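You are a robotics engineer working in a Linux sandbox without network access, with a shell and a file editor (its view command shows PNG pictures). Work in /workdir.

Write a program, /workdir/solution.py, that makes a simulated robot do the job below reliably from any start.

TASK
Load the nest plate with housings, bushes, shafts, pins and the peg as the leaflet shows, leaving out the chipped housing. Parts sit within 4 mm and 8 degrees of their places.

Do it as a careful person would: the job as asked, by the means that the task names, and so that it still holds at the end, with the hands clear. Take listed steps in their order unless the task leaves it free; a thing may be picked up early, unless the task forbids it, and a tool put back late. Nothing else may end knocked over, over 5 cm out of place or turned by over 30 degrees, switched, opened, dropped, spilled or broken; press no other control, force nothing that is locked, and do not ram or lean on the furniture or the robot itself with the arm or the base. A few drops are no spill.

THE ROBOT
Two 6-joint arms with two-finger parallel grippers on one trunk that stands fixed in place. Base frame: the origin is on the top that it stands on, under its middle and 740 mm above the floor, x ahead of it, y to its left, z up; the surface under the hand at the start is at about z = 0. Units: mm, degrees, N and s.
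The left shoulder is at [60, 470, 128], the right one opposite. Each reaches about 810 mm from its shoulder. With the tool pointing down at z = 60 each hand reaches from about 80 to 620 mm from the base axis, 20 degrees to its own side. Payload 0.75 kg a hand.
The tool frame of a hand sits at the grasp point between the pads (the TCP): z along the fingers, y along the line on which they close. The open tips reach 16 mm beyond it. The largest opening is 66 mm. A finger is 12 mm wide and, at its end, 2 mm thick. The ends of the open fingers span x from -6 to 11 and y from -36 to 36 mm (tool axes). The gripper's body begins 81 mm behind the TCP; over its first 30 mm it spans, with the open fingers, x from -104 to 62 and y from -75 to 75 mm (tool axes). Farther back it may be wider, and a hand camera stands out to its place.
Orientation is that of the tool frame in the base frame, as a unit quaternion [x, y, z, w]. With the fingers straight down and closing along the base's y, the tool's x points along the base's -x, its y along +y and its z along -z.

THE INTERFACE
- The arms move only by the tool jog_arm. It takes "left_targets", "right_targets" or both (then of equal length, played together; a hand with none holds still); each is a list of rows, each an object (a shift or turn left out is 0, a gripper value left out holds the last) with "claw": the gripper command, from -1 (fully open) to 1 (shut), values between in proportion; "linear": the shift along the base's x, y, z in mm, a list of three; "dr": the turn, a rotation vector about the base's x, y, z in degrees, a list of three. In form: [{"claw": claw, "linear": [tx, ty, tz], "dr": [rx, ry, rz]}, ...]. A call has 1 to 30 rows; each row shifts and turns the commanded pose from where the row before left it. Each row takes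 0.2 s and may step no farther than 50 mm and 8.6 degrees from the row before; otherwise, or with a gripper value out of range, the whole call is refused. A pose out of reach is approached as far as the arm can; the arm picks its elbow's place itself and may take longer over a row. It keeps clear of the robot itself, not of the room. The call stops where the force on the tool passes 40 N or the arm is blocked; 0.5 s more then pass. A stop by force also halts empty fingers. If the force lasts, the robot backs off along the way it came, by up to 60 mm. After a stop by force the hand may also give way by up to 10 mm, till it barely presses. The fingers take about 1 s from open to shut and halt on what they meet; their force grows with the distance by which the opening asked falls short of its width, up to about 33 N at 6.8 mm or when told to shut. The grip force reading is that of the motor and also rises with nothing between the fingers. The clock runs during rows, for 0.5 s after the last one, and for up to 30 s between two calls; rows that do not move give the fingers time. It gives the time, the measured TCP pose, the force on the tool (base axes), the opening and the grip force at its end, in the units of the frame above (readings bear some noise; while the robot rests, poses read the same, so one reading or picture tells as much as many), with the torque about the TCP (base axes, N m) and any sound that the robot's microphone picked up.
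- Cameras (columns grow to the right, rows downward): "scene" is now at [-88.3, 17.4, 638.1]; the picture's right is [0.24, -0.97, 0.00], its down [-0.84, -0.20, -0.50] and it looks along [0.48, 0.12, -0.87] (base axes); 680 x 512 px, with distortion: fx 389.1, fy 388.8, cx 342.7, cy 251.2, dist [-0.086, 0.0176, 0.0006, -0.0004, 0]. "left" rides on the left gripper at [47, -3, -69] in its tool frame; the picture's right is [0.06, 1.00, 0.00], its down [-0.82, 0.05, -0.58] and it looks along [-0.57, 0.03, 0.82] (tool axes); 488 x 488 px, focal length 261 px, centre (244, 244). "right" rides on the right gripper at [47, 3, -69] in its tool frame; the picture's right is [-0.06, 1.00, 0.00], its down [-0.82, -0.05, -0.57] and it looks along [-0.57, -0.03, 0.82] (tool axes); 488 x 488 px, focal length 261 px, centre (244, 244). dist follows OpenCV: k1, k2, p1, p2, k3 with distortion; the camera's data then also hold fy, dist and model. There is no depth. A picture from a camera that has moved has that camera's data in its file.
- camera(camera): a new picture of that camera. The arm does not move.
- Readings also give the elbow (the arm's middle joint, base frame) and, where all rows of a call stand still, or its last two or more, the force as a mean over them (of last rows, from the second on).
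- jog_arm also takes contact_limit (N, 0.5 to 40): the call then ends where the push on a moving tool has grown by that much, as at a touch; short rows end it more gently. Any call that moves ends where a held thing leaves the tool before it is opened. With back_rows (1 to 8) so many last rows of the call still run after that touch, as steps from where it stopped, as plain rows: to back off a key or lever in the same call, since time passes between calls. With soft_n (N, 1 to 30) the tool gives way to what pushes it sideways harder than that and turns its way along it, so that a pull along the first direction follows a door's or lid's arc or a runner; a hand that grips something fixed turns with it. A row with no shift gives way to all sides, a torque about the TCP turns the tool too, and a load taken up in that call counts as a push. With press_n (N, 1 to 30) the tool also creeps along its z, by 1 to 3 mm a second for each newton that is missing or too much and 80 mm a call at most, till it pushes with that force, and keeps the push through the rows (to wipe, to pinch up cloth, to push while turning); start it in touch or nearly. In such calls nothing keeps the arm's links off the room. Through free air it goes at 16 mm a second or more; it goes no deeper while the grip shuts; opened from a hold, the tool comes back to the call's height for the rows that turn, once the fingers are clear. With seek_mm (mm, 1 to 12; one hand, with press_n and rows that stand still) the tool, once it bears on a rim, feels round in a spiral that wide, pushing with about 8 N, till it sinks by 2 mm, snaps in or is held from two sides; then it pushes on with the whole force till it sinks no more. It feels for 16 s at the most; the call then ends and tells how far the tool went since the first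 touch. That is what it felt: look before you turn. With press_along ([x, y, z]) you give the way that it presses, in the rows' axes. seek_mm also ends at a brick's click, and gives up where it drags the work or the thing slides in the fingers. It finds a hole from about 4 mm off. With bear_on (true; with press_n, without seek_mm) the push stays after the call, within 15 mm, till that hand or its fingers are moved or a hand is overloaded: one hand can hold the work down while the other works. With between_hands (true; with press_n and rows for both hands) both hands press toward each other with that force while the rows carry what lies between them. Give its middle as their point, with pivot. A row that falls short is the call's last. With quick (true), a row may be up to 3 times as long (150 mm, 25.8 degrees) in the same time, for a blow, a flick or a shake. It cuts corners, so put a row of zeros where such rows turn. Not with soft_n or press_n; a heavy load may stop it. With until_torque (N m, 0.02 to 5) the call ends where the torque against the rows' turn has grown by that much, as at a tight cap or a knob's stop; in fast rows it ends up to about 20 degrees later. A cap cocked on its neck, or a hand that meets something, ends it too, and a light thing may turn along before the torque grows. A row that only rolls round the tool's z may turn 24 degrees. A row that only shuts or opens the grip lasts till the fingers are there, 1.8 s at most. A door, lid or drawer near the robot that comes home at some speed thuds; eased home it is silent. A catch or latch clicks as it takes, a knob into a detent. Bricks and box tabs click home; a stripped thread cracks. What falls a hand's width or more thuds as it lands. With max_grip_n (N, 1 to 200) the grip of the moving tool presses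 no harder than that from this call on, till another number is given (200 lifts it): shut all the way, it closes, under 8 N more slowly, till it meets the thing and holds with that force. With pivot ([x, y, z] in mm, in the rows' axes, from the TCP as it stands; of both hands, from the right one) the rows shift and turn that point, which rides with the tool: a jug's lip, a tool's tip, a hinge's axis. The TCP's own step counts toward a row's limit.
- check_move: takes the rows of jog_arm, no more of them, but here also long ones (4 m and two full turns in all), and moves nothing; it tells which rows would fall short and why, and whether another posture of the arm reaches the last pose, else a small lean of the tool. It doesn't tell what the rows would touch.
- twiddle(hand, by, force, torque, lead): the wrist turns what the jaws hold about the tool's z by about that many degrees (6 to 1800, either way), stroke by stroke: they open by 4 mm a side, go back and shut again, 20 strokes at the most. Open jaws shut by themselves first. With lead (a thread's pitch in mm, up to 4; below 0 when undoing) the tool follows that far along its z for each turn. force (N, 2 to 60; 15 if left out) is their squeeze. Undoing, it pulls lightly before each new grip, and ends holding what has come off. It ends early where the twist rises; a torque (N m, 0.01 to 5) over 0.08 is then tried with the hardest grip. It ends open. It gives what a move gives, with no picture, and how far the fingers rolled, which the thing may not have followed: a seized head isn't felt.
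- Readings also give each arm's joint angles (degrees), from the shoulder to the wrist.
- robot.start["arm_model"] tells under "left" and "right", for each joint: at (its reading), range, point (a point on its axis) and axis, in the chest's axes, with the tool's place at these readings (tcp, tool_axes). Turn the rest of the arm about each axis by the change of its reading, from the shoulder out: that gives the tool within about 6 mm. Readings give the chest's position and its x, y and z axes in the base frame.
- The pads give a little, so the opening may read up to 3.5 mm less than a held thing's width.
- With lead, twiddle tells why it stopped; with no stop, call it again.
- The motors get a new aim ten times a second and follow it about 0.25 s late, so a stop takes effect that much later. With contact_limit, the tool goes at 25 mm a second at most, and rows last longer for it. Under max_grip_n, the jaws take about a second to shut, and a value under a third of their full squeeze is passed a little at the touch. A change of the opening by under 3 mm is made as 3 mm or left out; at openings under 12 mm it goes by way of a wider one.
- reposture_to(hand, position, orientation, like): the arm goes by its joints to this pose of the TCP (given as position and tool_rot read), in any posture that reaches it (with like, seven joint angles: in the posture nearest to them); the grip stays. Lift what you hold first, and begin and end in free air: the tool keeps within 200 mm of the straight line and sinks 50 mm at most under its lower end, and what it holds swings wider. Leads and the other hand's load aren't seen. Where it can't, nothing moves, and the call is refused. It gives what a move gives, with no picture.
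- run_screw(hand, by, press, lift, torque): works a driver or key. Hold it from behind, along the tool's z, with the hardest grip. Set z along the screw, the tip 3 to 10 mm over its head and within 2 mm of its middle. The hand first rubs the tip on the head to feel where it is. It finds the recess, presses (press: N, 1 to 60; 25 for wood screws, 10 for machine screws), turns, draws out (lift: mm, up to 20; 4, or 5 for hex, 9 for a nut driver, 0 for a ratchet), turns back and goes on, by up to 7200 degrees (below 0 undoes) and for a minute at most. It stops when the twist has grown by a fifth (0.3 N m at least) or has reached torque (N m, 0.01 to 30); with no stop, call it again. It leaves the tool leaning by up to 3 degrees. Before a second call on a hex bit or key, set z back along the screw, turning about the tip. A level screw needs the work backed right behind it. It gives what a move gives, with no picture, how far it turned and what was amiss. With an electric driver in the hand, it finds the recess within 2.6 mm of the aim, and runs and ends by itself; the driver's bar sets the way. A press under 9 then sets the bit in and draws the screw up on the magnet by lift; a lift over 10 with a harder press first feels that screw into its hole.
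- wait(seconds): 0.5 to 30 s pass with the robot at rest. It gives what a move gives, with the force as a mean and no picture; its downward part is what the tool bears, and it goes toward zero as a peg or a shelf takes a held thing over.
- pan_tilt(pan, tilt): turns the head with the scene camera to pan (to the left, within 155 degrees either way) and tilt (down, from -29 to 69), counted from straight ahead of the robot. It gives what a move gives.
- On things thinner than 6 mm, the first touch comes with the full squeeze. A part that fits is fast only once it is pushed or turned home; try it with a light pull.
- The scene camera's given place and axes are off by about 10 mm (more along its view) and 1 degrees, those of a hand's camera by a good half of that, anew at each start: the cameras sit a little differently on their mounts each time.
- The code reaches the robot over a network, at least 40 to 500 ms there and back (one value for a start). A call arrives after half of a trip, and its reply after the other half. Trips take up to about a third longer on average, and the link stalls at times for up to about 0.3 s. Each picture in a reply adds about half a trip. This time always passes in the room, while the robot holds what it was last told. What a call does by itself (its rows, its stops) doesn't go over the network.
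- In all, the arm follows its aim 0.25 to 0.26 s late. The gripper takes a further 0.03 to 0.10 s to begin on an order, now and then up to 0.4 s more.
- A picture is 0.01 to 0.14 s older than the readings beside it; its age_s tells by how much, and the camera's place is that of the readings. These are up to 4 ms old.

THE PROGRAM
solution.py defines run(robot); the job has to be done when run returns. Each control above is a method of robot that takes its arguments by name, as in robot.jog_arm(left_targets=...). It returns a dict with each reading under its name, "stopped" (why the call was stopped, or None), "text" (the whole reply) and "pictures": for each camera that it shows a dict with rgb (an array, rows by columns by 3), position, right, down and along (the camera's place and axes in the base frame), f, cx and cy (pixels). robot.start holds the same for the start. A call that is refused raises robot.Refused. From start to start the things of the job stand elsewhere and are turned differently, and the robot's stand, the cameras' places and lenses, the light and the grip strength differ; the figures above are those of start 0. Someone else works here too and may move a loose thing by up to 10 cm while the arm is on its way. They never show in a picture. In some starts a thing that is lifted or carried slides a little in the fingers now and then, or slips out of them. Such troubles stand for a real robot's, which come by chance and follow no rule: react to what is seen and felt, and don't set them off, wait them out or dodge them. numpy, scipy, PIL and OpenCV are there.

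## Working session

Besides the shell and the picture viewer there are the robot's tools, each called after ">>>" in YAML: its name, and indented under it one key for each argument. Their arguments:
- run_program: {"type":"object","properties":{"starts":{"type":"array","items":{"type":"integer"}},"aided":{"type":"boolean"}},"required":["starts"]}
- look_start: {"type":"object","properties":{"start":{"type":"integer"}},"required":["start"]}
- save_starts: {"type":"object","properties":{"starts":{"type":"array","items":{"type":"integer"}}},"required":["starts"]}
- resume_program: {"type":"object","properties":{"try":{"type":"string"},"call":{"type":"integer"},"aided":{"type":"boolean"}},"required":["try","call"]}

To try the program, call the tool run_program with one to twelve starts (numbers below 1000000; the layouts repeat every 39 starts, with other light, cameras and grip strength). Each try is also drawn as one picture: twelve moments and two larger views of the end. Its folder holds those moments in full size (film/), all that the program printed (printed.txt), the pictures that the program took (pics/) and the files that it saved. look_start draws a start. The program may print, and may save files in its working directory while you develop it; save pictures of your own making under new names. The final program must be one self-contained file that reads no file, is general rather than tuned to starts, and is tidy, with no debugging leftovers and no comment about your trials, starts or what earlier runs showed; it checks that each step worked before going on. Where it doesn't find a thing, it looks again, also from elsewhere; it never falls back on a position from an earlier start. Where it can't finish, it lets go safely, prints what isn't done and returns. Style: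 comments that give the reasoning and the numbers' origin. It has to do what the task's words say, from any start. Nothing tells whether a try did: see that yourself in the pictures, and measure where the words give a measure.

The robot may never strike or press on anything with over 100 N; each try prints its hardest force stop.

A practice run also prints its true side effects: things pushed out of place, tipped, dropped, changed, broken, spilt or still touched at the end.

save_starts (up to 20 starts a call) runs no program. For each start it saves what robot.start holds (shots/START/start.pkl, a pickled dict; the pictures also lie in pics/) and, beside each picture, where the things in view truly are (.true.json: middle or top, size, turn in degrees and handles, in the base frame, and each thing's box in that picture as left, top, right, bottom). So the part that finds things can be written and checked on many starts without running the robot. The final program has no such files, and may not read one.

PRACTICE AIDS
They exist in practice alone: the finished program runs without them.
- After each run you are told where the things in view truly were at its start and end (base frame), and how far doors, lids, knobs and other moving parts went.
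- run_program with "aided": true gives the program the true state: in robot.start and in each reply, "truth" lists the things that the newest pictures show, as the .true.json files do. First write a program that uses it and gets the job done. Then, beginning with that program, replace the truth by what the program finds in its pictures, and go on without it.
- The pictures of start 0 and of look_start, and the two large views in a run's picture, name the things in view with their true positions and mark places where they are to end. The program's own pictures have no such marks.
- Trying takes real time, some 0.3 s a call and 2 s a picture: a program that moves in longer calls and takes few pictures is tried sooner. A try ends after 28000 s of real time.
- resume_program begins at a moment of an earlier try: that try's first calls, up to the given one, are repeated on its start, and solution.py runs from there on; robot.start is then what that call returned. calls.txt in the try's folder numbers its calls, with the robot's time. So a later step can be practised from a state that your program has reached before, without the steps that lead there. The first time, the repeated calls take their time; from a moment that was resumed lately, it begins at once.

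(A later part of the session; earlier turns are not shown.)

```bash
cd /workdir && cat src/70_planning.py
```

```text
# ---------------------------------------------------------------- planning

# The leaflet's steps in their order: which kind of part, into what, and in which nests.
GREEN_NESTS, BLUE_NESTS = ("A1", "A3", "B2"), ("A2", "B1", "B3")
STEPS = {GREEN: (None, GREEN_NESTS), BLUE: (None, BLUE_NESTS), BUSH: (GREEN, GREEN_NESTS),
         SHAFT: (BUSH, GREEN_NESTS), PIN: (BLUE, BLUE_NESTS), PEG: (None, ("READY",))}
# Above the plate's top: where a seated part's foot is, and the mouth of the hole that it stands in.
# Housings, shafts and pins stand on the pockets' floor; bushes and peg hang by flange and head.
LEVELS = {GREEN: (-1.8, 0.0), BLUE: (-1.8, 0.0), BUSH: (3.8, 18.2), SHAFT: (-1.8, 25.8), PIN: (-1.8, 21.2),
          PEG: (2.0, 16.0)}

PAD = np.array([4.3, 0.0, 8.0])  # the middle of the pads' ends, in the tool frame
SPINS = np.arange(0, 360, 15)
# Tilting the fingers outward adds up to 100 mm of reach. The last three only serve to get round an
# obstacle on the bench; with them the camera would not see both a held part and its seat.
TILTS = (0, 15, 30, 45, -15, -30)

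# Where a part is to go: a nest (None for a spot on the bench), its pose there, the height of the
# hole's mouth, and the part that has the hole.
Seat = collections.namedtuple("Seat", "nest frame mouth host")
# The tool's poses where it takes a part and where it lets go, and what lies between the fingers.
Plan = collections.namedtuple("Plan", "cost arm pick place width")
NO_PLAN = Plan(np.inf, None, None, None, None)


def seat_on(plate, kind, nest, host):
    spot = placed(plate, Plate.NESTS.get(nest, Plate.SOCKET)) if host is None else host.frame[:3, 3]
    top = plate[2, 3] if host is None else host.frame[2, 3] - LEVELS[host.kind][0]
    foot, mouth = LEVELS[kind]
    return Seat(nest, standing(*spot[:2], top + foot, yaw_of(plate) + 90), top + mouth, host)


def seat_in(bench, kind, nest):
    hosts = [thing for thing in bench.in_nest(nest) if thing.kind is STEPS[kind][0]]
    return seat_on(bench.plate, kind, nest, hosts[0] if hosts else None)


def open_seats(bench, kind):
    """The seats that are ready for a part of that kind and still lack it."""
    host, nests = STEPS[kind]
    seats = [seat_in(bench, kind, nest) for nest in nests if all(thing.kind is not kind for thing in bench.in_nest(nest))]
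    return [seat for seat in seats if seat.host or not host]


def seated_shape(kind):
    foot, mouth = LEVELS[kind]
    return BUSH_TOP if kind is BUSH else kind.shape.above(mouth - foot)


def sits_in(seat, kind, frame):
    """Is a part at this pose home? The limits lie between a seat's play and the task's 4 mm and 8 degrees."""
    miss = placed(frame, kind.height / 2 * UP) - placed(seat.frame, kind.height / 2 * UP)
    turn = wrapped(yaw_of(frame) - yaw_of(seat.frame), kind.period) if kind.period else 0
    return np.hypot(*miss[:2]) < 3.5 and -5 < miss[2] < 2.5 and lean_of(frame) < 4 and abs(turn) < 5


def seen_in(bench, views, kind, seat):
    """The pose of a part of that kind if the pictures show it home in a seat, else None.

    The outline is held level and at the seat's height, so that a part caught on a rim does not match it.
    """
    shape = seated_shape(kind)
    middle = np.vstack(shape.bodies_at(seat.frame)).mean(0)
    others = [thing for thing in bench.things if (thing.seat, thing.kind) != (seat.nest, kind)]
    views = [view.without([body for thing in others for body in thing.bodies
                           if np.linalg.norm(thing.middle - view.eye) < np.linalg.norm(middle - view.eye)])
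             for view in views]
    spread = [1.5, 1.5, 0.3, 0.2, 0.2, 3] if kind.period else [1.5, 1.5, 0.6, 0.6, 0.6, 0.01]
    frame, sureness, _ = fit(views, shape, seat.frame, spread, (5, 3, 2, 2), pose(kind.height / 2 * UP))
    shares = np.array([visible(view, shape.bodies_at(frame)) for view in views])
    if shares.sum() < 0.35 * max(len(views), 1):
        return None
    if not shape.tint:
        # An empty seat's own edges support up to half of an outline that has no colour to go by.
        alignments = [alignment(view, slopes_of(view.rgb.mean(2), 1.0), shape, frame, count=500) for view in views]
        sureness = (sureness + shares @ alignments / shares.sum()) / 2
    if kind is BUSH:
        sureness *= max(share_of(view, "brass", view.project(placed(frame, circle(13.5, 22)))) for view in views) > 0.2
    trace("  seen", kind.name, seat.nest, step_between(seat.frame, frame), sureness, shares)  #D
    return frame if sureness > 0.57 and sits_in(seat, kind, frame) else None


def opening_for(width):
    """7 mm on either side leave room for the arm's errors, and keep the fingers off the neighbours."""
    return min(width + 14, OPEN)


def grasp(kind, frame, spin, tilt):
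    """The tool's pose on a part. Tilted tips reach a little lower, so they take hold higher."""
    return hand_pose(placed(frame, kind.grip * UP) + abs(tilt) / 20 * UP, yaw_of(frame) + spin, tilt) @ pose(-PAD)


def above(tool, lowest):
    """The pose raised until a point now at the height lowest clears everything."""
    return shifted(tool, max(0.0, OVER_ALL - lowest) * UP)


def stance(arm, tool, lowest, points, obstacles, least=3.0):
    """The cost of a pose that the hand comes straight down to, with at least that much room round its points."""
    top = above(tool, lowest)
    cost, points = max(strain(arm, tool), strain(arm, top)), placed(tool, points)
    if cost == np.inf or points[:, 2].min() < 1.5:
        return np.inf
    room = clearance(np.vstack([points + rise * UP for rise in np.linspace(0, top[2, 3] - tool[2, 3], 3)]), obstacles)
    # Glare, a blind spot or a snag may be why a try failed, so the next one comes from another side.
    cost += 2 * sum(apart(tool, other) < 40 and abs(wrapped(heading_of(tool) - heading_of(other))) < 25
                    for other in arm.shunned)
    return cost + (max(0, 18 - room) / 5) ** 2 if room > least else np.inf


def stances(arm, kind, frame, obstacles):
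    """For each tilt and spin, the cost of holding a part that stands at this pose."""
    if apart(frame, pose(arm.shoulder)) > 760:
        return np.full((len(TILTS), len(SPINS)), np.inf)
    points = gripper_points(opening_for(kind.width))
    return np.array([[stance(arm, grasp(kind, frame, spin, tilt), frame[2, 3], points, obstacles) + (tilt / 18) ** 2
                      for spin in SPINS] for tilt in TILTS])


def best_pair(arm, kind, start, picks, goal, places, period):
    """The cheapest grasp that suits both ends. A round part may be set down with any spin."""
    matching = (SPINS[:, None] - SPINS) % (period or 1) == 0
    costs = np.where(matching, picks[:, :, None] + places[:, None, :], np.inf)
    i, j, k = np.unravel_index(costs.argmin(), costs.shape)
    return Plan(costs[i, j, k], arm, grasp(kind, start, SPINS[j], TILTS[i]), grasp(kind, goal, SPINS[k], TILTS[i]),
                kind.width)


def seat_stances(bench, arm, kind, seat, movers):
    costs = stances(arm, kind, seat.frame, bench.obstacles(*movers, *bench.in_nest(seat.nest)))
    if seat.nest:
        costs[3:] = np.inf
    return costs


def plan_move(bench, arm, thing, seat):
    picks = stances(arm, thing.kind, thing.frame, bench.obstacles(thing))
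    places = seat_stances(bench, arm, thing.kind, seat, [thing])
    return best_pair(arm, thing.kind, thing.frame, picks, seat.frame, places, seat.nest and thing.kind.period)


def free_spots(bench, thing, middle):
    """Seats on the bare bench round a spot, the nearest and roomiest first."""
    obstacles = bench.obstacles(thing)
    spots = grid(np.arange(-200, 201, 20), np.arange(-200, 201, 20), [0]) + np.r_[middle[:2], 0]
    spots = spots[(abs(spots[:, :2] - [330, 0]) < [270, 480]).all(1)]
    rooms = np.array([clearance(spot[None], obstacles) for spot in spots])
    order = np.argsort(np.linalg.norm(spots[:, :2] - middle[:2], axis=1) - 4 * np.minimum(rooms, 70))
    return [Seat(None, pose(spots[i]), 0.0, None) for i in order if rooms[i] > thing.kind.width / 2 + 25][:10]


def next_move(bench, arms, things, seats):
    """Share the parts out among the seats; returns the easiest move of that as (arm, part, seat), or None.

    Where no one grasp suits both ends, the part is put on the bench, to be taken anew by the same or the other arm.
    """
    kind, costs, ways = things[0].kind, np.full((len(things), len(seats)), 1e6), {}
    picks = {(arm, i): stances(arm, kind, thing.frame, bench.obstacles(thing))
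             for arm in arms for i, thing in enumerate(things)}
    places = {(arm, j): seat_stances(bench, arm, kind, seat, things) for arm in arms for j, seat in enumerate(seats)}
    for (giver, i), (taker, j) in itertools.product(picks, places):
        direct = best_pair(giver, kind, pose(), picks[giver, i], pose(), places[taker, j], kind.period).cost
        relayed = picks[giver, i].min() + places[taker, j].min() + 12
        for cost, second in ((direct if giver is taker else np.inf, None), (relayed, taker)):
            if cost + 2 * things[i].setbacks < costs[i, j]:
                costs[i, j], ways[i, j] = cost + 2 * things[i].setbacks, (giver, second)
    for i, j in sorted(zip(*linear_sum_assignment(costs)), key=costs.__getitem__):
        if (i, j) not in ways:
            break
        giver, taker = ways[i, j]
        if taker is None:
            return giver, things[i], seats[j]
        options = []
        for spot in free_spots(bench, things[i], (190, 0) if taker is not giver else (330, giver.shoulder[1] / 2)):
            stand_in = Thing(kind, spot.frame, 1.0, 0.0)
            cost = plan_move(bench, giver, things[i], spot).cost + plan_move(bench, taker, stand_in, seats[j]).cost
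            options.append((cost, spot))
        cost, spot = min(options, key=lambda option: option[0], default=(np.inf, None))
        if cost < np.inf:
            return giver, things[i], spot
    return None


def plan_aside(bench, arm, thing, held, width, tilt):
    """The easiest pose at that tilt in which a held part rests on a free spot of the bench."""
    obstacles, points, plans = bench.obstacles(thing), gripper_points(opening_for(width)), [NO_PLAN]
    # Both this arm and the regrasp that follows have it easiest about 400 mm from the shoulder.
    for spot in free_spots(bench, thing, arm.shoulder + 400 * about_z(polar(arm, pose(thing.middle))[1])[:, 0]):
        for heading in SPINS:
            tool = hand_pose((0, 0, 0), heading, tilt)
            body = np.vstack(thing.kind.shape.bodies_at(tool @ held))
            tool = shifted(tool, spot.frame[:3, 3] - np.r_[body[:, :2].mean(0), body[:, 2].min()])
            # A part that is laid down with its top toward the shoulder would be hard to stand up from there.
            inward = (tool @ held)[:2, 2] @ (arm.shoulder - tool[:3, 3])[:2] > 0.3 * apart(tool, pose(arm.shoulder))
            plans.append(Plan(stance(arm, tool, 0, points, obstacles) + 8 * inward, arm, None, tool, width))
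    return min(plans, key=lambda plan: plan.cost)


def handles(thing, goal):
    """Where level fingers can take a fallen part to bring it to the lean goal.

    Yields the part's pose, the hand's heading, the grip's height on the part, the width there,
    and the part's lean toward that heading.
    """
    kind, frame, slack = thing.kind, thing.frame, np.sin(np.radians(FALLEN))
    if kind.period and lean_of(frame) > 45:
        # The flange would bar the way to the boss, so it is taken itself, across either pair of its sides.
        length, width, thickness = np.ptp(FLANGE, axis=0)
        ways = [(frame, bearing(frame[:3, axis]) + turn, thickness / 2, across)
                for axis, across in enumerate((length, width)) for turn in (90, -90) if abs(frame[2, axis]) < slack]
    else:
        ends, grips = [frame], [kind.grip]
        if kind in REVERSIBLE:
            ends, grips = [frame, upside_down(kind, frame)], [kind.grip, kind.height - 10]
        ways = [(end, bearing(end[:3, 2]) + spin, grip, kind.width) for end in ends for grip in grips for spin in SPINS
                if abs(np.linalg.norm(end[:2, 2]) * np.sin(np.radians(spin))) < slack]
    for end, heading, grip, width in ways:
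        yield end, heading, grip, width, bearing([end[2, 2], end[:3, 2] @ about_z(heading)[:, 0]])
    if goal == 90 and abs(lean_of(frame) - 90) < 25 and not kind.period and kind.height < OPEN - 6:
        # What has rolled up against something can still be taken away by its two ends.
        for turn in (90, -90):
            yield frame, bearing(frame[:3, 2]) + turn, kind.height / 2, kind.height, 90


def plan_righting(bench, arms, thing):
    """How to stand a fallen part up on the bench or, if no grasp allows that, to lay it where one will.

    The hand tips by the change of the part's lean between taking it and setting it down; beyond
    -40 and 50 degrees its cameras would touch the bench. A housing let go at 30 degrees falls upright.
    """
    obstacles = bench.obstacles(thing)
    for goal in (0, 30, 90) if thing.kind.period else (0, 90):
        picks = []
        for arm, handle, end_tilt in itertools.product(arms, handles(thing, goal), range(-40, 51, 10)):
            frame, heading, grip, width, lean = handle
            points = gripper_points(opening_for(width))
            for tilt in {end_tilt - wrapped(lean - side * goal) for side in (1, -1)}:
                # The tips reach 7 to 9 mm below the pads; they must still get past the part's middle.
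                for rise in (0, 2, 4, 5.5, 8) if -46 < tilt < 56 else ():
                    tool = hand_pose(placed(frame, grip * UP) + rise * UP, heading, tilt) @ pose(-PAD)
                    cost = (stance(arm, tool, 0, points, obstacles, 1.5) + (tilt ** 2 + end_tilt ** 2) / 900
                            + rise ** 2 / 5 + abs(grip - thing.kind.grip) / 6)
                    picks += [(cost, arm, tool, frame, width, end_tilt)] * int(cost < np.inf)
        for _, arm, tool, frame, width, end_tilt in sorted(picks, key=lambda pick: pick[0]):
            plan = plan_aside(bench, arm, thing, inverse(tool) @ frame, width, end_tilt)
            if plan.cost < np.inf:
                thing.frame = frame
                return plan._replace(pick=tool)
    return NO_PLAN
```

```bash
cd /workdir && sed -n 1,330p src/80_job.py
```

```text
# ---------------------------------------------------------------- the job

# Looking at these spots, which are about 200 mm apart, the hands see all of the bench that they reach.
LOOKOUTS = [np.array([x, side * y, 0]) for side in (1, -1)
            for x, y in ((330, 250), (520, 130), (560, 400), (400, 600), (150, 640), (130, 230), (250, 60))]


def aligned(tool, held, frame, period):
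    """The tool pose, with the least turn from this one, that brings the held part upright to that pose."""
    part = tool @ held
    righting = Rotation.align_vectors([UP], [part[:3, 2]])[0].as_matrix()
    rotation = about_z(wrapped(yaw_of(frame) - bearing(righting @ part[:3, 0]), period) if period else 0) @ righting
    return pose(frame[:3, 3] - rotation @ part[:3, 3], rotation) @ tool


def lowest_point(thing, frame):
    return np.vstack(thing.kind.shape.bodies_at(frame))[:, 2].min()


def hovering(tool):
    """The pose raised until the fingertips, which reach up to 18 mm below the TCP, clear everything."""
    return above(tool, tool[2, 3] - 18)


class Job:
    def __init__(self, robot):
        self.robot, self.arms = robot, [Arm(robot, side) for side in SHOULDERS]
        self.bench, self.working, self.head_error = None, None, pose()
        # The part that is being moved, until it is seen to rest again, and its pose in the tool frame
        # as it was taken and as last seen.
        self.load, self.taken, self.held = None, None, None
        self.missing = []  # parts to be looked for, each as its kind and last known place
        self.mishap = None  # where a part fell that has not been found since
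        self.searched = set()  # the kinds that have been searched for since one last went missing
        self.troubled = False  # something may have upset the plate since it was last reviewed
        self.reviewed = False  # nothing has been added to the plate since then
        self.bumped = False  # a hand has met something that was not thought to be there

    # ---- getting about

    @staticmethod
    def parking(arm):
        """Beside the shoulder and so high that the arm hides nothing of the bench from the head."""
        side = np.sign(arm.shoulder[1])
        return hand_pose([270, 520 * side, 320], 15 * side)

    def holds(self, arm):
        return self.load is not None and arm.opening == 0 and arm.width > 5

    def roomy(self, tool):
        return clearance(placed(tool, gripper_points(OPEN)), self.bench.fixtures) > 15

    def travel(self, arm, goal, opening=None):
        """Go high over the bench, and arrive with the fingers at that opening. One arm works at a time."""
        if self.working is not arm:
            self.park()
            self.working = arm
        load = self.load.kind.shape.bodies_at(self.held) if self.holds(arm) else []
        lowest = placed(arm.tool, np.vstack([gripper_points(arm.width), *load]))[:, 2].min()
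        if lowest < OVER_ALL - 8:
            arm.move(above(arm.tool, lowest))
        if opening and opening < arm.opening:
            arm.set_fingers(opening)
        elif opening and self.roomy(arm.tool):
            arm.opening = opening
        points = np.vstack([gripper_points(max(arm.opening, arm.width)), *load])
        for _ in range(2):
            if not arm.command_known:
                arm.reset_to(arm.command)
            if arm.follow(paced(route(arm, goal, points, self.bench.obstacles()), 35)):
                break
        else:
            raise Setback(f"the {arm.side} arm fell short of its goal")
        if opening and opening != arm.opening:
            arm.set_fingers(opening)

    def park(self):
        if self.working:
            self.travel(self.working, self.parking(self.working))
            self.working = None

    # ---- looking

    def head_view(self, pan):
        self.robot.pan_tilt(pan=pan, tilt=58)
        picture = self.robot.camera(camera="scene")["pictures"]["scene"]
        return View(picture, camera_pose(picture) @ self.head_error)

    def correct_head(self, view, plate):
        """The plate's known pose corrects that of the head camera, which is some 10 mm and a degree off."""
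        seen = fit([view], Plate(), shifted(best_match(view, Plate.pattern(), plate, (32, 32, 0))[0], Plate.TOP * UP),
                   [10, 10, 10, 0.5, 0.5, 2], (4, 2.5, 2, 2)).frame
        change = inverse(view.frame) @ plate @ inverse(seen) @ view.frame
        view.frame, self.head_error = view.frame @ change, self.head_error @ change

    def find_leaflet(self, view, plate):
        """The leaflet's pose and the pegboard behind it, or None."""
        leaflet, score = best_match(view, leaflet_pattern(), plate @ standing(220, 0), (144, 304, 24))
        trace("leaflet", leaflet[:2, 3], yaw_of(leaflet), score)  #D
        return (leaflet, wall_behind(view, leaflet)) if score > 0.5 else None

    def set_up(self):
        """Find plate and leaflet, calibrate both arms on the plate, and survey the bench."""
        for arm in self.arms:
            arm.reset_to(arm.joints_for(self.parking(arm)))
        for pan in (0, 25, -25):
            overview = self.head_view(pan)
            plate, score = best_match(overview, Plate.pattern(), standing(320, 0), (176, 448, 32))
            if score > 0.7:
                plate = shifted(plate, Plate.TOP * UP)
                self.correct_head(overview, plate)
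                if background := self.find_leaflet(overview, plate):
                    self.bench = Bench(plate, *background)
                    break
        else:
            raise Setback("the plate or the leaflet is not in sight")
        sightings, views = [], []
        unknown_parts = [Obstacle(pose(), (2000, 2000), 0, SHAFT.height + 5)]
        for arm in self.arms:
            for viewpoint in VIEWPOINTS:
                tool = facing(arm, plate[:3, 3], *viewpoint, self.bench.obstacles() + unknown_parts)
                if tool is not None and sum(s.arm is arm for s in sightings) < 5:
                    self.travel(arm, tool)
                    views.append((arm, arm.joints, arm.look()))
                    sightings += sight_plate(arm, views[-1][2], plate)
                    plate = calibrate(self.arms, sightings, plate)
            if sum(s.arm is arm for s in sightings) < 3:
                raise Setback(f"the {arm.side} hand's camera does not make out the plate")
            self.park()
            sightings += sight_fingertips(arm, arm.look())
        plate = calibrate(self.arms, sightings, plate)
        trace("calibrated", plate[:2, 3], yaw_of(plate), [(s.arm.side[0], int(s.of_plate)) for s in sightings])  #D
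        self.correct_head(overview, plate)
        self.bench.plate = plate
        self.survey_from_head()
        for arm, joints, view in views:
            view.frame = arm.camera_at(joints, arm.errors)
            self.bench.scan(view, plate[:2, 3], 300)

    def survey_from_head(self):
        """Look all over the bench, beginning with the leaflet, whose stand is loose too."""
        self.park()
        self.bumped, bench = False, self.bench
        for pan, y, reach in ((0, 0, 480), (40, 400, 380), (-40, -400, 380)):
            view = self.head_view(pan)
            if pan == 0:
                bench.leaflet, bench.wall = self.find_leaflet(view, bench.plate) or (bench.leaflet, bench.wall)
            bench.scan(view, np.array([360, y]), np.array([420, reach]))

    def views_of(self, arm, spot, swings, distance, height):
        """Pictures of a spot with a hand camera, from those of the sides that the arm can get to."""
        views = []
        for swing in swings:
            tool = facing(arm, np.r_[spot[:2], 0], swing, distance, height, self.bench.obstacles())
            if tool is not None:
                self.travel(arm, tool, OPEN)
                views.append(arm.look())
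        return views

    def nearest_arm(self, spot):
        """The working arm is kept unless the other one is much nearer."""
        return min(self.arms, key=lambda arm: apart(pose(spot), pose(arm.shoulder)) - 80 * (arm is self.working))

    def candidates(self, kind):
        return [thing for thing in self.bench.loose(kind) if thing.whole is not False]

    def views_round(self, spot):
        return self.views_of(self.nearest_arm(spot), spot, (-70, 0, 70), 50, 150)

    def hunt(self, kind, spot):
        """Look round a spot from three sides for a part that may lie in any way, even in a seat."""
        for centred_on_it in (False, True):
            views = self.views_round(spot)
            trace("hunt", kind.name, spot, len(views))  #D
            for seat in open_seats(self.bench, kind):
                frame = seen_in(self.bench, views, kind, seat) if apart(seat.frame, pose(spot)) < 150 else None
                if frame is not None:
                    self.note_seated(Thing(kind, frame, 1.0, 0.0), seat)
                    return
            if not views:
                return
            thing = self.bench.find_astray(views, kind, spot)
            # Clutter rates up to 0.15. The fingers hide some of each picture, so what is off the middle gets a second look.
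            if thing.rating < 0.2 or centred_on_it or (apart(pose(thing.middle), pose(spot)) < 40 and thing.rating > SURE):
                break
            spot = thing.middle * [1, 1, 0]
        if thing.rating > 0.35:
            seats = [seat for seat in open_seats(self.bench, kind) if sits_in(seat, kind, thing.frame)]
            if seats:
                self.note_seated(thing, seats[0])
            else:
                self.bench.things.append(thing)
        for view in views:
            self.bench.scan(view, spot[:2], 150)

    def lacking(self, kind):
        return len(self.candidates(kind)) < len(open_seats(self.bench, kind))

    def search(self, kind):
        """Look again until enough parts of a kind are known: from the head, then all over with the hands."""
        self.searched.add(kind)
        self.survey_from_head()
        if self.mishap is None:
            # A part that merely was overlooked stands upright, and one picture finds it.
            # Housings tend to lie on the left and the other parts on the right.
            spots = sorted(LOOKOUTS, key=lambda spot: (spot[1] > 0) != bool(kind.period))
            for spot in spots:
                if self.lacking(kind):
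                    for view in self.views_of(self.arms[int(spot[1] < 0)], spot, [0], 60, 190):
                        self.bench.scan(view, spot[:2], 200)
        else:
            spots = sorted(LOOKOUTS, key=lambda spot: np.linalg.norm(spot - self.mishap))
        for spot in spots:
            if self.lacking(kind):
                self.hunt(kind, spot)

    def unseen(self, stack, views):
        """Measure a nest's parts anew, from the bottom up; returns those that are not seen home."""
        lost = []
        for thing in stack:
            seat = seat_in(self.bench, thing.kind, thing.seat)
            # A shaft hides most of its bush, which cannot go anywhere without it.
            covered = thing.kind is BUSH and thing is not stack[-1]
            frame = seat.frame if covered else seen_in(self.bench, views, thing.kind, seat)
            if frame is None:
                lost.append(thing)
            else:
                thing.frame = standing(*frame[:2, 3], seat.frame[2, 3], yaw_of(frame))
        return lost

    def review(self):
        """Look the plate over. A part that is not seen home, even from close by, counts as missing."""
        stacks = [sorted(self.bench.in_nest(nest), key=lambda thing: list(STEPS).index(thing.kind))
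                  for nest in [*Plate.NESTS, "READY"] if self.bench.in_nest(nest)]
        overview = self.views_round(placed(self.bench.plate, Plate.CORNERS.mean(0))) if stacks else []
        trace("review", len(overview))  #D
        for stack in stacks:
            doubtful = self.unseen(stack, overview)
            for thing in self.unseen(stack, self.views_round(stack[0].middle)) if doubtful else []:
                if thing in doubtful:
                    self.miss(thing)
        self.troubled, self.reviewed = False, True

    def miss(self, thing):
        if thing in self.bench.things:
            self.bench.things.remove(thing)
        self.missing.append((thing.kind, thing.middle * [1, 1, 0]))
        self.searched.discard(thing.kind)

    def inspect(self, arm, thing, view):
        """Tell whether a green housing is whole, from more sides if its boss hides a corner."""
        first, seen = thing.frame, set()
        further = (other for swing in (70, -70, 0) for other in self.views_of(arm, thing.middle, [swing], 30, 120))
        for view in itertools.chain([view], further):
            self.bench.scan(view, thing.middle, 100)
            if thing not in self.bench.things:
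                return
            corners = flange_corners(view, thing.frame)
            trace("corners", corners)  #D
            # Corners are told apart by where they point, as the fit may turn the housing half round.
            places = placed(inverse(first) @ thing.frame, [[24, 19, 0], [24, -19, 0], [-24, -19, 0], [-24, 19, 0]])
            seen |= {tuple(place[:2] > 0) for place, there in zip(places, corners) if there}
            if False in corners or len(seen) == 4:
                thing.whole = False not in corners
                return
        if all(other.whole is not False for other in self.bench.things):
            raise Setback("a green housing could not be seen all round")
        thing.whole = True  # only one is chipped

    # ---- picking

    def descend(self, arm, point, spot, tolerance):
        """Lower a point of the tool to a spot, then trim with the wrist until it is within tolerance sideways."""
        for trim in range(4):
            miss = spot - placed(arm.tool, point)
            if trim and np.hypot(*miss[:2]) < tolerance:
                break
            arm.move(shifted(arm.swung(point, spot), min(miss[2], 0) * UP), 10)
        trace("  descend", trim, spot - placed(arm.tool, point))  #D

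    def hover(self, plan):
        """Go to above a part. Fingers that are wide open hide least of it, but there may be no room for that."""
        goal = hovering(plan.pick)
        self.travel(plan.arm, goal, OPEN if self.roomy(goal) else opening_for(plan.width))

    def approach(self, arm, thing, seat):
        """Hover over a part, make sure of it and of its neighbours, and return the plan for it."""
        self.hover(plan_move(self.bench, arm, thing, seat))
        view = arm.look()
        self.bench.scan(view, thing.middle, 130)
        if thing in self.bench.things and thing.whole is None:
            self.inspect(arm, thing, view)
        if thing not in self.bench.things:
            if self.lacking(thing.kind):
                self.miss(thing)
            raise Setback(f"a {thing.kind.name} is not where it was")
        if thing.kind in (BUSH, PEG) and not thing.seen_round:
            # From above these look much alike either way up.
            upright, inverted = (measure(self.bench.masked(view, thing.kind), thing.kind, thing.kind.shape, frame)[1]
                                 for frame in (thing.frame, upside_down(thing.kind, thing.frame)))
            if inverted > upright - 0.05:
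                self.miss(thing)
                raise Setback(f"a {thing.kind.name} may be standing on its head")
        plan = plan_move(self.bench, arm, thing, seat)
        if not thing.whole or plan.cost == np.inf:
            raise Setback("a chipped housing stays where it is" if not thing.whole else "no room for the fingers")
        return plan

    def pick(self, thing, plan):
        """Take the part and lift it clear of what it stood on."""
        arm, kind = plan.arm, thing.kind
        change = step_between(arm.tool, hovering(plan.pick))
        if np.linalg.norm(change[:3]) > 15 or np.linalg.norm(change[3:]) > 8:
            self.hover(plan)
        self.bench.things.remove(thing)
        self.load, pad = thing, placed(plan.pick, PAD)
        # The last look is taken with the tips 8 mm over the part.
        arm.opening = opening_for(plan.width)
        arm.move(shifted(plan.pick, (np.vstack(thing.bodies)[:, 2].max() + 16 - pad[2]) * UP))
        shape = kind.shape if thing.astray else self.bench.resting(kind, thing.frame)[1]
        frame, sureness = measure(self.bench.masked(arm.look(), kind), kind, shape, thing.frame)
        trace("  close look", frame[:3, 3] - thing.frame[:3, 3], sureness)  #D
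        if sureness < 0.35 or apart(frame, thing.frame) > 8:
            if not thing.astray:
                raise Setback(f"a {kind.name} has gone from under the hand")
            frame = thing.frame  # among other parts, one picture tells less than the three that found it
        pad, thing.frame = placed(frame @ inverse(thing.frame), pad), frame
        self.descend(arm, PAD, pad + 6 * UP, 1.5)
        arm.move(shifted(arm.swung(PAD, pad), (pad - placed(arm.tool, PAD)) * UP), 6)
        trace("  grasp miss", placed(inverse(arm.tool), pad) - PAD)  #D
```

```bash
cd /workdir && sed -n 331,600p src/80_job.py
```

```text
        before, self.held = arm.tool, inverse(arm.tool) @ frame
        arm.set_fingers(0)
        trace("  width", arm.width)  #D
        # The pads give by about 1.5 mm.
        if abs(arm.width + 1.5 - plan.width) > 4:
            arm.set_fingers(opening_for(max(plan.width, arm.width)))
            raise Setback(f"the fingers missed a {kind.name}")
        # The hand creeps while it shuts. It then centres the part between the fingers and squares it to them.
        held = inverse(nudged(before, 0.7 * step_between(before, arm.tool))) @ frame
        squaring = turned(np.degrees(np.cross(held[:3, 2], held[:3, 2] * [1, 0, 1])))
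        middle = placed(held, kind.height / 2 * UP)
        self.taken = self.held = pose(middle * [1, 0, 1], squaring) @ shifted(held, -middle)
        # Straight up and slowly at first, as a shaft stands 15 mm deep in its rack.
        arm.move(shifted(arm.tool, 22 * UP), 8, free=False)

    # ---- placing

    def sight_seat(self, view, kind, seat):
        """Measure a seat anew, by the part that has its hole or else by the plate; None if that is not seen."""
        plate = self.bench.plate
        if seat.host:
            host = seat.host.kind
            seat.host.frame = standing(*seat.host.frame[:2, 3], Plate.TOP + LEVELS[host][0], yaw_of(seat.host.frame))
            found = fit([view], seated_shape(host), seat.host.frame,
                        [2, 2, 0.3, 0.05, 0.05, 2 if host.period else 0.01])
            trace("  host", found.frame[:3, 3] - seat.host.frame[:3, 3], found.support, found.count)  #D
            if found.support < 0.5:
                return None
            seat.host.frame = found.frame
            return seat_on(plate, kind, seat.nest, seat.host)
        view = view.without([body for thing in self.bench.things for body in thing.bodies])
        if kind is PEG:
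            shape, centre = Socket(), pose(Plate.SOCKET)
        else:
            shape, centre = Plate([nest for nest in Plate.NESTS if not self.bench.in_nest(nest)]), pose()
        found = fit([view], shape, plate @ centre, [2, 2, 0.3, 0.1, 0.1, 0.3], (5, 3, 2, 2))
        trace("  seat", (found.frame @ inverse(centre))[:3, 3] - plate[:3, 3], found.support, found.count)  #D
        return seat_on(found.frame @ inverse(centre), kind, seat.nest, None) if found.support > 0.6 else None

    def sight_load(self, arm, shape):
        """Measure how the part sits in the fingers now; returns the rest of the picture."""
        kind = self.load.kind
        if not self.holds(arm):
            raise Setback(f"a {kind.name} slipped out of the fingers")
        view, guess = arm.look(), arm.tool @ self.taken
        # In the fingers a part can slide down and swing about the closing line, but hardly move otherwise.
        # For one that was taken lying, down has been ahead as well.
        pivot = inverse(guess) @ standing(*placed(arm.tool, PAD), heading_of(arm.tool))
        slides = range(0, int(kind.height - kind.grip) + 7, 3)
        found = best_fit([view], shape, [shifted(guess, -slide * UP) for slide in slides],
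                         [2 if self.load.astray else 0.5, 0.5, 4, 0.4, 3, 1.5], (6, 3, 2, 2), pivot)
        trace("  held", step_between(guess @ pivot, found.frame @ pivot), found.support, found.count)  #D
        if found.support > 0.5:
            self.held = inverse(arm.tool) @ found.frame
        return view.without(kind.shape.bodies_at(arm.tool @ self.held), 3)

    def sight_both(self, arm, seat):
        """Measure the held part and its seat in one picture, so that the arm's errors cancel."""
        kind = self.load.kind
        return self.sight_seat(self.sight_load(arm, BUSH_TOP if kind is BUSH else kind.shape), kind, seat)

    def plunge(self, arm, aim, level, tolerance):
        """Lower the held part's foot to a level; False if something holds it up by more than the tolerance.

        The soft arm presses with about 1 N for each mm that it stays short. The chamfers are too
        rough to guide a part in, so one that bears on a rim is led round in small circles till it drops.
        """
        foot = self.held[:3, 3]
        arm.move(shifted(arm.swung(foot, aim), (level - placed(arm.tool, foot)[2]) * UP), 4, free=False)
        trace("  plunge", placed(arm.tool, foot) - np.r_[aim[:2], level])  #D
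        if placed(arm.tool, foot)[2] > level + 3.5:
            # Pressing drifts the foot away from the arm, so the circles begin on the near side.
            ring = [aim + 2 * about_z(heading_of(arm.tool) + angle)[:, 0] for angle in range(180, 901, 45)]
            arm.follow([arm.swung(foot, spot) for spot in ring + [aim]], free=False)
            trace("  wiggled", placed(arm.tool, foot) - np.r_[aim[:2], level])  #D
        return placed(arm.tool, foot)[2] < level + tolerance

    def insert(self, arm, seat, offset):
        """Line the part up over the mouth, aside by an offset, and lower it; returns the seat and whether it went in."""
        kind = self.load.kind
        for height in (30, 14):
            tool = aligned(arm.tool, self.held, seat.frame, kind.period)
            arm.move(shifted(tool, (seat.mouth + height - seat.frame[2, 3]) * UP))
            seat = self.sight_both(arm, seat) or seat
        foot, aim = self.held[:3, 3], seat.frame[:3, 3] + about_z(heading_of(arm.tool)) @ np.r_[offset, 0]
        self.descend(arm, foot, np.r_[aim[:2], seat.mouth + 6], 0.6)
        # The fingertips stay above the mouth, so a bush, whose flange they reach past, drops the last of the way.
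        tips = placed(arm.tool, np.vstack(finger_bodies(arm.width)))[:, 2].min() - placed(arm.tool, foot)[2]
        bottom = max(aim[2] - 1, seat.mouth + 1 - tips)
        # In stages, as a bush has a ledge 7.6 mm down its bore.
        for level in [level for level in (seat.mouth - 7, seat.mouth - 15) if level > bottom + 3] + [bottom]:
            # At the bottom it is the floor that stops a part, and the arm's height may be 4 mm off.
            if not self.plunge(arm, aim, level, 6 if level == bottom else 3.5):
                arm.move(shifted(arm.tool, (seat.mouth + 8 - placed(arm.tool, foot)[2]) * UP), 8, free=False)
                return seat, False
        return seat, True

    def release(self, arm):
        """Let go where the part stands, and return a picture of it from above."""
        self.load.frame = arm.tool @ self.held
        arm.set_fingers(opening_for(arm.width + 1.5))
        arm.move(shifted(arm.tool, 25 * UP), 10)
        if self.roomy(hovering(arm.tool)):
            arm.opening = OPEN
        arm.move(hovering(arm.tool))
        return arm.look()

    def note_seated(self, thing, seat):
        thing.frame = standing(*thing.frame[:2, 3], seat.frame[2, 3], yaw_of(thing.frame))
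        thing.seat, thing.astray, thing.whole, self.reviewed = seat.nest, False, True, False
        self.bench.things.append(thing)

    def seat_load(self, plan, seat):
        """Carry the held part to its seat, put it in, and see that it is home."""
        arm, thing, kind = plan.arm, self.load, self.load.kind
        self.travel(arm, above(aligned(plan.place, self.held, seat.frame, kind.period), seat.frame[2, 3]))
        sighted = self.sight_both(arm, seat)
        if seat.host and not sighted and not self.reviewed:
            raise Setback(f"the {seat.host.kind.name} in {seat.nest} is not as it was left")
        seat = sighted or seat
        # The circles find a hole from 1.6 mm off; the offsets double that.
        for offset in ((0, 0), (0, 0), (-2, 0), (2, 0), (0, 2), (0, -2)):
            seat, inside = self.insert(arm, seat, offset)
            if inside:
                break
        else:
            raise Setback(f"a {kind.name} would not go into {seat.nest}")
        view = self.release(arm)
        seat = self.sight_seat(view.without(kind.shape.bodies_at(seat.frame), 3), kind, seat) or seat
        frame = seen_in(self.bench, [view], kind, seat)
        if frame is None:
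            raise Setback(f"a {kind.name} does not seem to sit in {seat.nest}")
        thing.frame, self.load = frame, None
        self.note_seated(thing, seat)

    def set_down(self, plan):
        """Put the held part on the bare bench. Unless it is then seen to stand, it counts as missing."""
        arm, thing, kind = plan.arm, self.load, self.load.kind
        self.travel(arm, above(plan.place, lowest_point(thing, plan.place @ self.held)))
        arm.move(shifted(plan.place, (28 - lowest_point(thing, plan.place @ self.held)) * UP))
        self.sight_load(arm, kind.shape)
        upright = lean_of(plan.place @ self.taken) < 15
        tool = aligned(arm.tool, self.held, arm.tool @ self.held, 0) if upright else arm.tool
        arm.move(shifted(tool, (10 - lowest_point(thing, tool @ self.held)) * UP))
        # 2.5 mm cover the error of the height, and press with as many newtons at most.
        arm.move(shifted(arm.tool, (-2.5 - lowest_point(thing, arm.tool @ self.held)) * UP), 4, free=False)
        view = self.bench.masked(self.release(arm), kind)
        frame, sureness = measure(view, kind, kind.shape, standing(*thing.frame[:2, 3], 0, yaw_of(thing.frame)))
        trace("  set down", frame[:3, 3] - thing.frame[:3, 3], lean_of(thing.frame), sureness)  #D
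        self.load = None
        if upright and sureness > SURE:
            thing.frame, thing.rating, thing.astray = frame, sureness, False
            thing.distance = np.linalg.norm(thing.middle - view.eye)
            self.bench.things.append(thing)
        else:
            self.mishap = thing.middle
            self.miss(thing)

    # ---- the steps

    def recover(self):
        """A move did not end as planned. A part that is still held is set down; any other is to be looked for."""
        arm, thing = self.working, self.load
        self.troubled = True
        if self.holds(arm):
            plans = (plan_aside(self.bench, arm, thing, self.held, arm.width, tilt)
                     for tilt in (polar(arm, arm.tool)[4], 0, 20))
            plan = next((plan for plan in plans if plan.arm), None)
            if not plan:
                raise Setback(f"there is no room to set a {thing.kind.name} down")
            self.set_down(plan)
            return
        if arm.opening == 0:
            thing.frame = arm.tool @ self.held
        self.load, self.mishap = None, thing.middle
        self.miss(thing)
        arm.move(hovering(arm.tool))

    def advance(self, kind):
        """Make the next move of that kind's step; False if no such part is to be found."""
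        if not self.lacking(kind):
            self.mishap = None
        elif kind not in self.searched:
            self.search(kind)
            return True
        if not self.candidates(kind):
            return False
        # A part that has gone astray may be in the others' way, so it comes first.
        things = [thing for thing in self.candidates(kind) if thing.astray][:1] or self.candidates(kind)
        if lean_of(things[0].frame) > FALLEN:
            plan = plan_righting(self.bench, self.arms, things[0])
            if plan.arm:
                trace("righting", kind.name, plan.cost, plan.arm.side, polar(plan.arm, plan.pick), polar(plan.arm, plan.place))  #D
                self.pick(things[0], plan)
                self.set_down(plan)
                return True
        elif move := next_move(self.bench, self.arms, things, open_seats(self.bench, kind)):
            arm, thing, seat = move
            trace(kind.name, arm.side, thing.frame[:2, 3], "->", seat.nest or seat.frame[:2, 3])  #D
            thing.setbacks += 1
            plan = self.approach(arm, thing, seat)
            trace("  plan", plan.cost, polar(arm, plan.pick), polar(arm, plan.place))  #D
            self.pick(thing, plan)
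            if seat.nest:
                self.seat_load(plan, seat)
            else:
                self.set_down(plan)
                thing.setbacks = 0
            return True
        self.miss(things[0])
        raise Setback(f"no hand can get at a {kind.name}")

    def to_do(self):
        """What the plate still lacks, in the leaflet's order."""
        filled = [(thing.kind, thing.seat) for thing in self.bench.things] if self.bench else []
        return [(kind, nest) for kind, (_, nests) in STEPS.items() for nest in nests if (kind, nest) not in filled]

    def work(self):
        """Do the most urgent thing, over and over, until all is done or 25 of them bring no progress."""
        least, tries, ready = len(self.to_do()), 0, False
        while tries < 25:
            try:
                if not ready:
                    tries += 7
                    self.set_up()
                    tries, ready = 0, True
                elif self.load:
                    self.recover()
                elif self.bumped:
                    self.survey_from_head()
                elif self.missing:
                    self.hunt(*self.missing.pop(0))
                elif self.troubled or not (self.to_do() or self.reviewed):
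                    self.review()
                elif not self.to_do() or not self.advance(self.to_do()[0][0]):
                    return
            except Setback as setback:
                print(f"Looking again: {setback}.")
                if self.working:
                    self.working.shunned.append(self.working.tool)
                    self.bumped |= "force" in str(self.working.stopped) or "blocked" in str(self.working.stopped)
            tries = 0 if len(self.to_do()) < least else tries + 1
            least = min(least, len(self.to_do()))

    def finish(self):
        """Put down what is held, take the hands away, and say how things stand."""
        for _ in range(3):
            try:
                if self.load:
                    self.recover()
                self.park()
                break
            except Setback as setback:
                print(f"While clearing up: {setback}.")
        for kind, nest in self.to_do():
            print(f"Not done: no {kind.name} is seated in {nest}.")
        if not self.to_do():
            print("The plate is loaded." if self.reviewed else "The plate is loaded, but could not be looked over.")


def run(robot):
    job = Job(robot)
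    try:
        job.work()
    finally:
        job.finish()
```

```bash
cd /workdir && cat w/rec.py w/drop.py w/sm.py; ls runs | tail -30
```

```text
import pickle, time, traceback
_N=[0];_LOG=[];_OUT=[]
_print=print
def trace(*a):
    _OUT.append(' '.join([f'[{_N[0]}]']+[np.array2string(np.asarray(x),precision=1,suppress_small=True) if isinstance(x,np.ndarray) else (f'{x:.2f}' if isinstance(x,float) else str(x)) for x in a]))
def print(*a):
    trace('PRINT',*a)
    if 'Looking again' not in str(a): _print(f'[{_N[0]}]',*[str(x)[:150] for x in a])
class _Rec:
    def __init__(s,r): s.r=r;s.start=r.start;s.Refused=r.Refused
    def __getattr__(s,n):
        def call(**k):
            _N[0]+=1;r=getattr(s.r,n)(**k);d=dict(r)
            if d.get('pictures'): d['pictures']={c:dict(p,rgb=cv2.imencode('.png',p['rgb'])[1]) for c,p in d['pictures'].items()}
            _LOG.append((n,k,d))
            if r.get('stopped') or 'out of reach' in r['text'] or 'sound' in r['text']: trace('!!',n,r.get('stopped'),[l[:150] for l in r['text'].split('\n') if 'reach' in l or 'sound' in l])
            return r
        return call
_run=run
_look=Arm.look;_VIEWS=[]
def _l(self):
    v=_look(self);_VIEWS.append((_N[0],self.side,v.frame,self.tool,self.width,self.errors));v.n=_N[0];return v
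Arm.look=_l
_STATES={};_JOB=[]
_KINDS={k.name:k for k in (GREEN,BLUE,BUSH,SHAFT,PIN,PEG,RACK,STAND)}
def _snap(job):
    b=job.bench
    return copy.deepcopy(dict(arms=[{k:v for k,v in vars(a).items() if k!='robot'} for a in job.arms],working=job.working and job.working.side,head_error=job.head_error,
        plate=b.plate,leaflet=b.leaflet,wall=tuple(b.wall),things=[dict(vars(t),kind=t.kind.name) for t in b.things],
        load=job.load and dict(vars(job.load),kind=job.load.kind.name),hold=(job.taken,job.held,job.mishap),
        mirages=[(t.kind.name,t.frame) for t in b.mirages],flags=([(k.name,s) for k,s in job.missing],[k.name for k in job.searched],job.troubled,job.reviewed)))
def _restore(job,s):
    for a,d in zip(job.arms,s['arms']): vars(a).update(d)
    job.working={a.side:a for a in job.arms}.get(s['working']);job.head_error=s['head_error']
    job.bench=Bench(s['plate'],s['leaflet'],Obstacle(*s['wall']))
    def mk(d):
        t=Thing(_KINDS[d['kind']],d['frame'],1,1);vars(t).update(d,kind=t.kind);return t
    job.bench.things=[mk(d) for d in s['things']]
    if 'hold' in s: job.load=s['load'] and mk(s['load']);job.taken,job.held,job.mishap=s['hold']
    job.bench.mirages=[Thing(_KINDS[k],f,0,0) for k,f in s.get('mirages',[])]
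    if 'flags' in s: m,k,job.troubled,job.reviewed=s['flags'];job.missing=[(_KINDS[a],b) for a,b in m];job.searched={_KINDS[a] for a in k}
_init=Job.__init__
def _i(self,robot): _init(self,robot);_JOB[:]=[self]
Job.__init__=_i
def _wrap(name):
    f=getattr(Job,name)
    def g(self,*a):
        _STATES.setdefault(_N[0],_snap(self));return f(self,*a)
    setattr(Job,name,g)
_wrap('advance');_wrap('recover');_wrap('review')
_HUNTS=[]
_fa=getattr(Bench,'find_astray',None)
def _f(self,views,kind,spot):
    _HUNTS.append(dict(n=_N[0],views=[v.n for v in views],kind=kind.name,spot=spot,state=_snap(_JOB[0])))
    t=time.process_time();r=_fa(self,views,kind,spot)
    if r: trace('  found',r.middle,'lean',lean_of(r.frame),r.rating,'cpu',time.process_time()-t)
    return r
Bench.find_astray=_f
def run(robot):
    t0=time.time()
    try: _run(_Rec(robot))
    except Exception: _print(traceback.format_exc()[-700:]);trace(traceback.format_exc())
    trace('real',time.time()-t0,'cpu',time.process_time())
    open('trace.txt','w').write('\n'.join(_OUT)+'\n')
    pickle.dump(_HUNTS,open('hunts.pkl','wb'))
    pickle.dump(_STATES,open('states.pkl','wb'))
    pickle.dump((dict(robot.start),_LOG,_VIEWS),open('rec.pkl','wb'))
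# dev only: let parts go on purpose, to practise the recovery
_HAZ={'green housing':.002,'blue housing':.002,'bush':.008,'shaft':.012,'pin':.010,'peg':.025};_DROPS=[]
_rng=np.random.default_rng(int(time.time()*1e6)%2**31)
_play=Arm.play;_ARMED=[False]
def _p(self,rows):
    job=_JOB[0]
    if job.holds(self) and _ARMED[0] and any(rows):
        hits=[i for i in range(min(len(rows),26)) if _rng.random()<_HAZ[job.load.kind.name]*(job.load.kind.name not in _DROPS)]
        if hits:
            i=hits[0];c=1-2*min(self.width+9,66)/OPEN
            part=[dict(r,claw=1) for r in rows[:i]]+[dict(r,claw=c) for r in rows[i:i+3]]
            self.note(self.robot.jog_arm(**{self.side+'_targets':part}))
            self.note(self.robot.jog_arm(**{self.side+'_targets':[{'claw':1},{'claw':1}]}))
            self.command,self.command_known=self.joints-self.lag(self.joints),False
            _DROPS.append(job.load.kind.name);trace('DROP',job.load.kind.name,(self.tool@job.held)[:3,3],self.width)
            raise Setback('injected drop')
    return _play(self,rows)
Arm.play=_p
def _arm(name,before,after):
    f=getattr(Job,name)
    def g(self,*a):
        if before is not None: _ARMED[0]=before
        r=f(self,*a)
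        if after is not None: _ARMED[0]=after
        return r
    setattr(Job,name,g)
_arm('pick',False,True);_arm('descend',False,None)
# short story of a run's troubles
import sys,re,glob
for d in sorted(glob.glob(f'/workdir/runs/{sys.argv[1]}*')):
    print('==',d.split('/')[-1]);lo,hi=(int(sys.argv[2]),int(sys.argv[3])) if sys.argv[2:] else (None,None)
    last=None;hunts=0
    for l in open(d+'/trace.txt'):
        m=re.match(r'\[(\d+)\] +(.*)',l)
        if not m: continue
        n,t=int(m.group(1)),re.sub(r' +',' ',m.group(2)).replace('[ ','[').replace(' ]',']')
        if lo is not None:
            if lo<=n<=hi: print(n,t[:170])
            continue
        if t.startswith('found'):
            if float(t.split()[-3])<.2: hunts+=1;continue
            t=t[:t.index(' cpu')]
        if re.match(r'DROP|PRINT (Look|While)|found|righting|set down|!!|review',t):
            if hunts: print(f'  ({hunts} empty hunts)');hunts=0
            t=t.replace('PRINT Looking again: ','* ')[:130]
            if t!=last and 'injected' not in t: print(n,t)
            last=t
    if hunts: print(f'  ({hunts} empty hunts)')
017_start21
017_start22
017_start23
017_start24
017_start25
017_start26
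018_start27
018_start29
018_start33
018_start36
018_start38
018_start40
018_start41
018_start46
018_start51
018_start57
018_start61
018_start73
019_start30
019_start31
019_start32
019_start35
019_start37
019_start45
019_start66
019_start68
019_start75
019_start79
019_start85
019_start90
```

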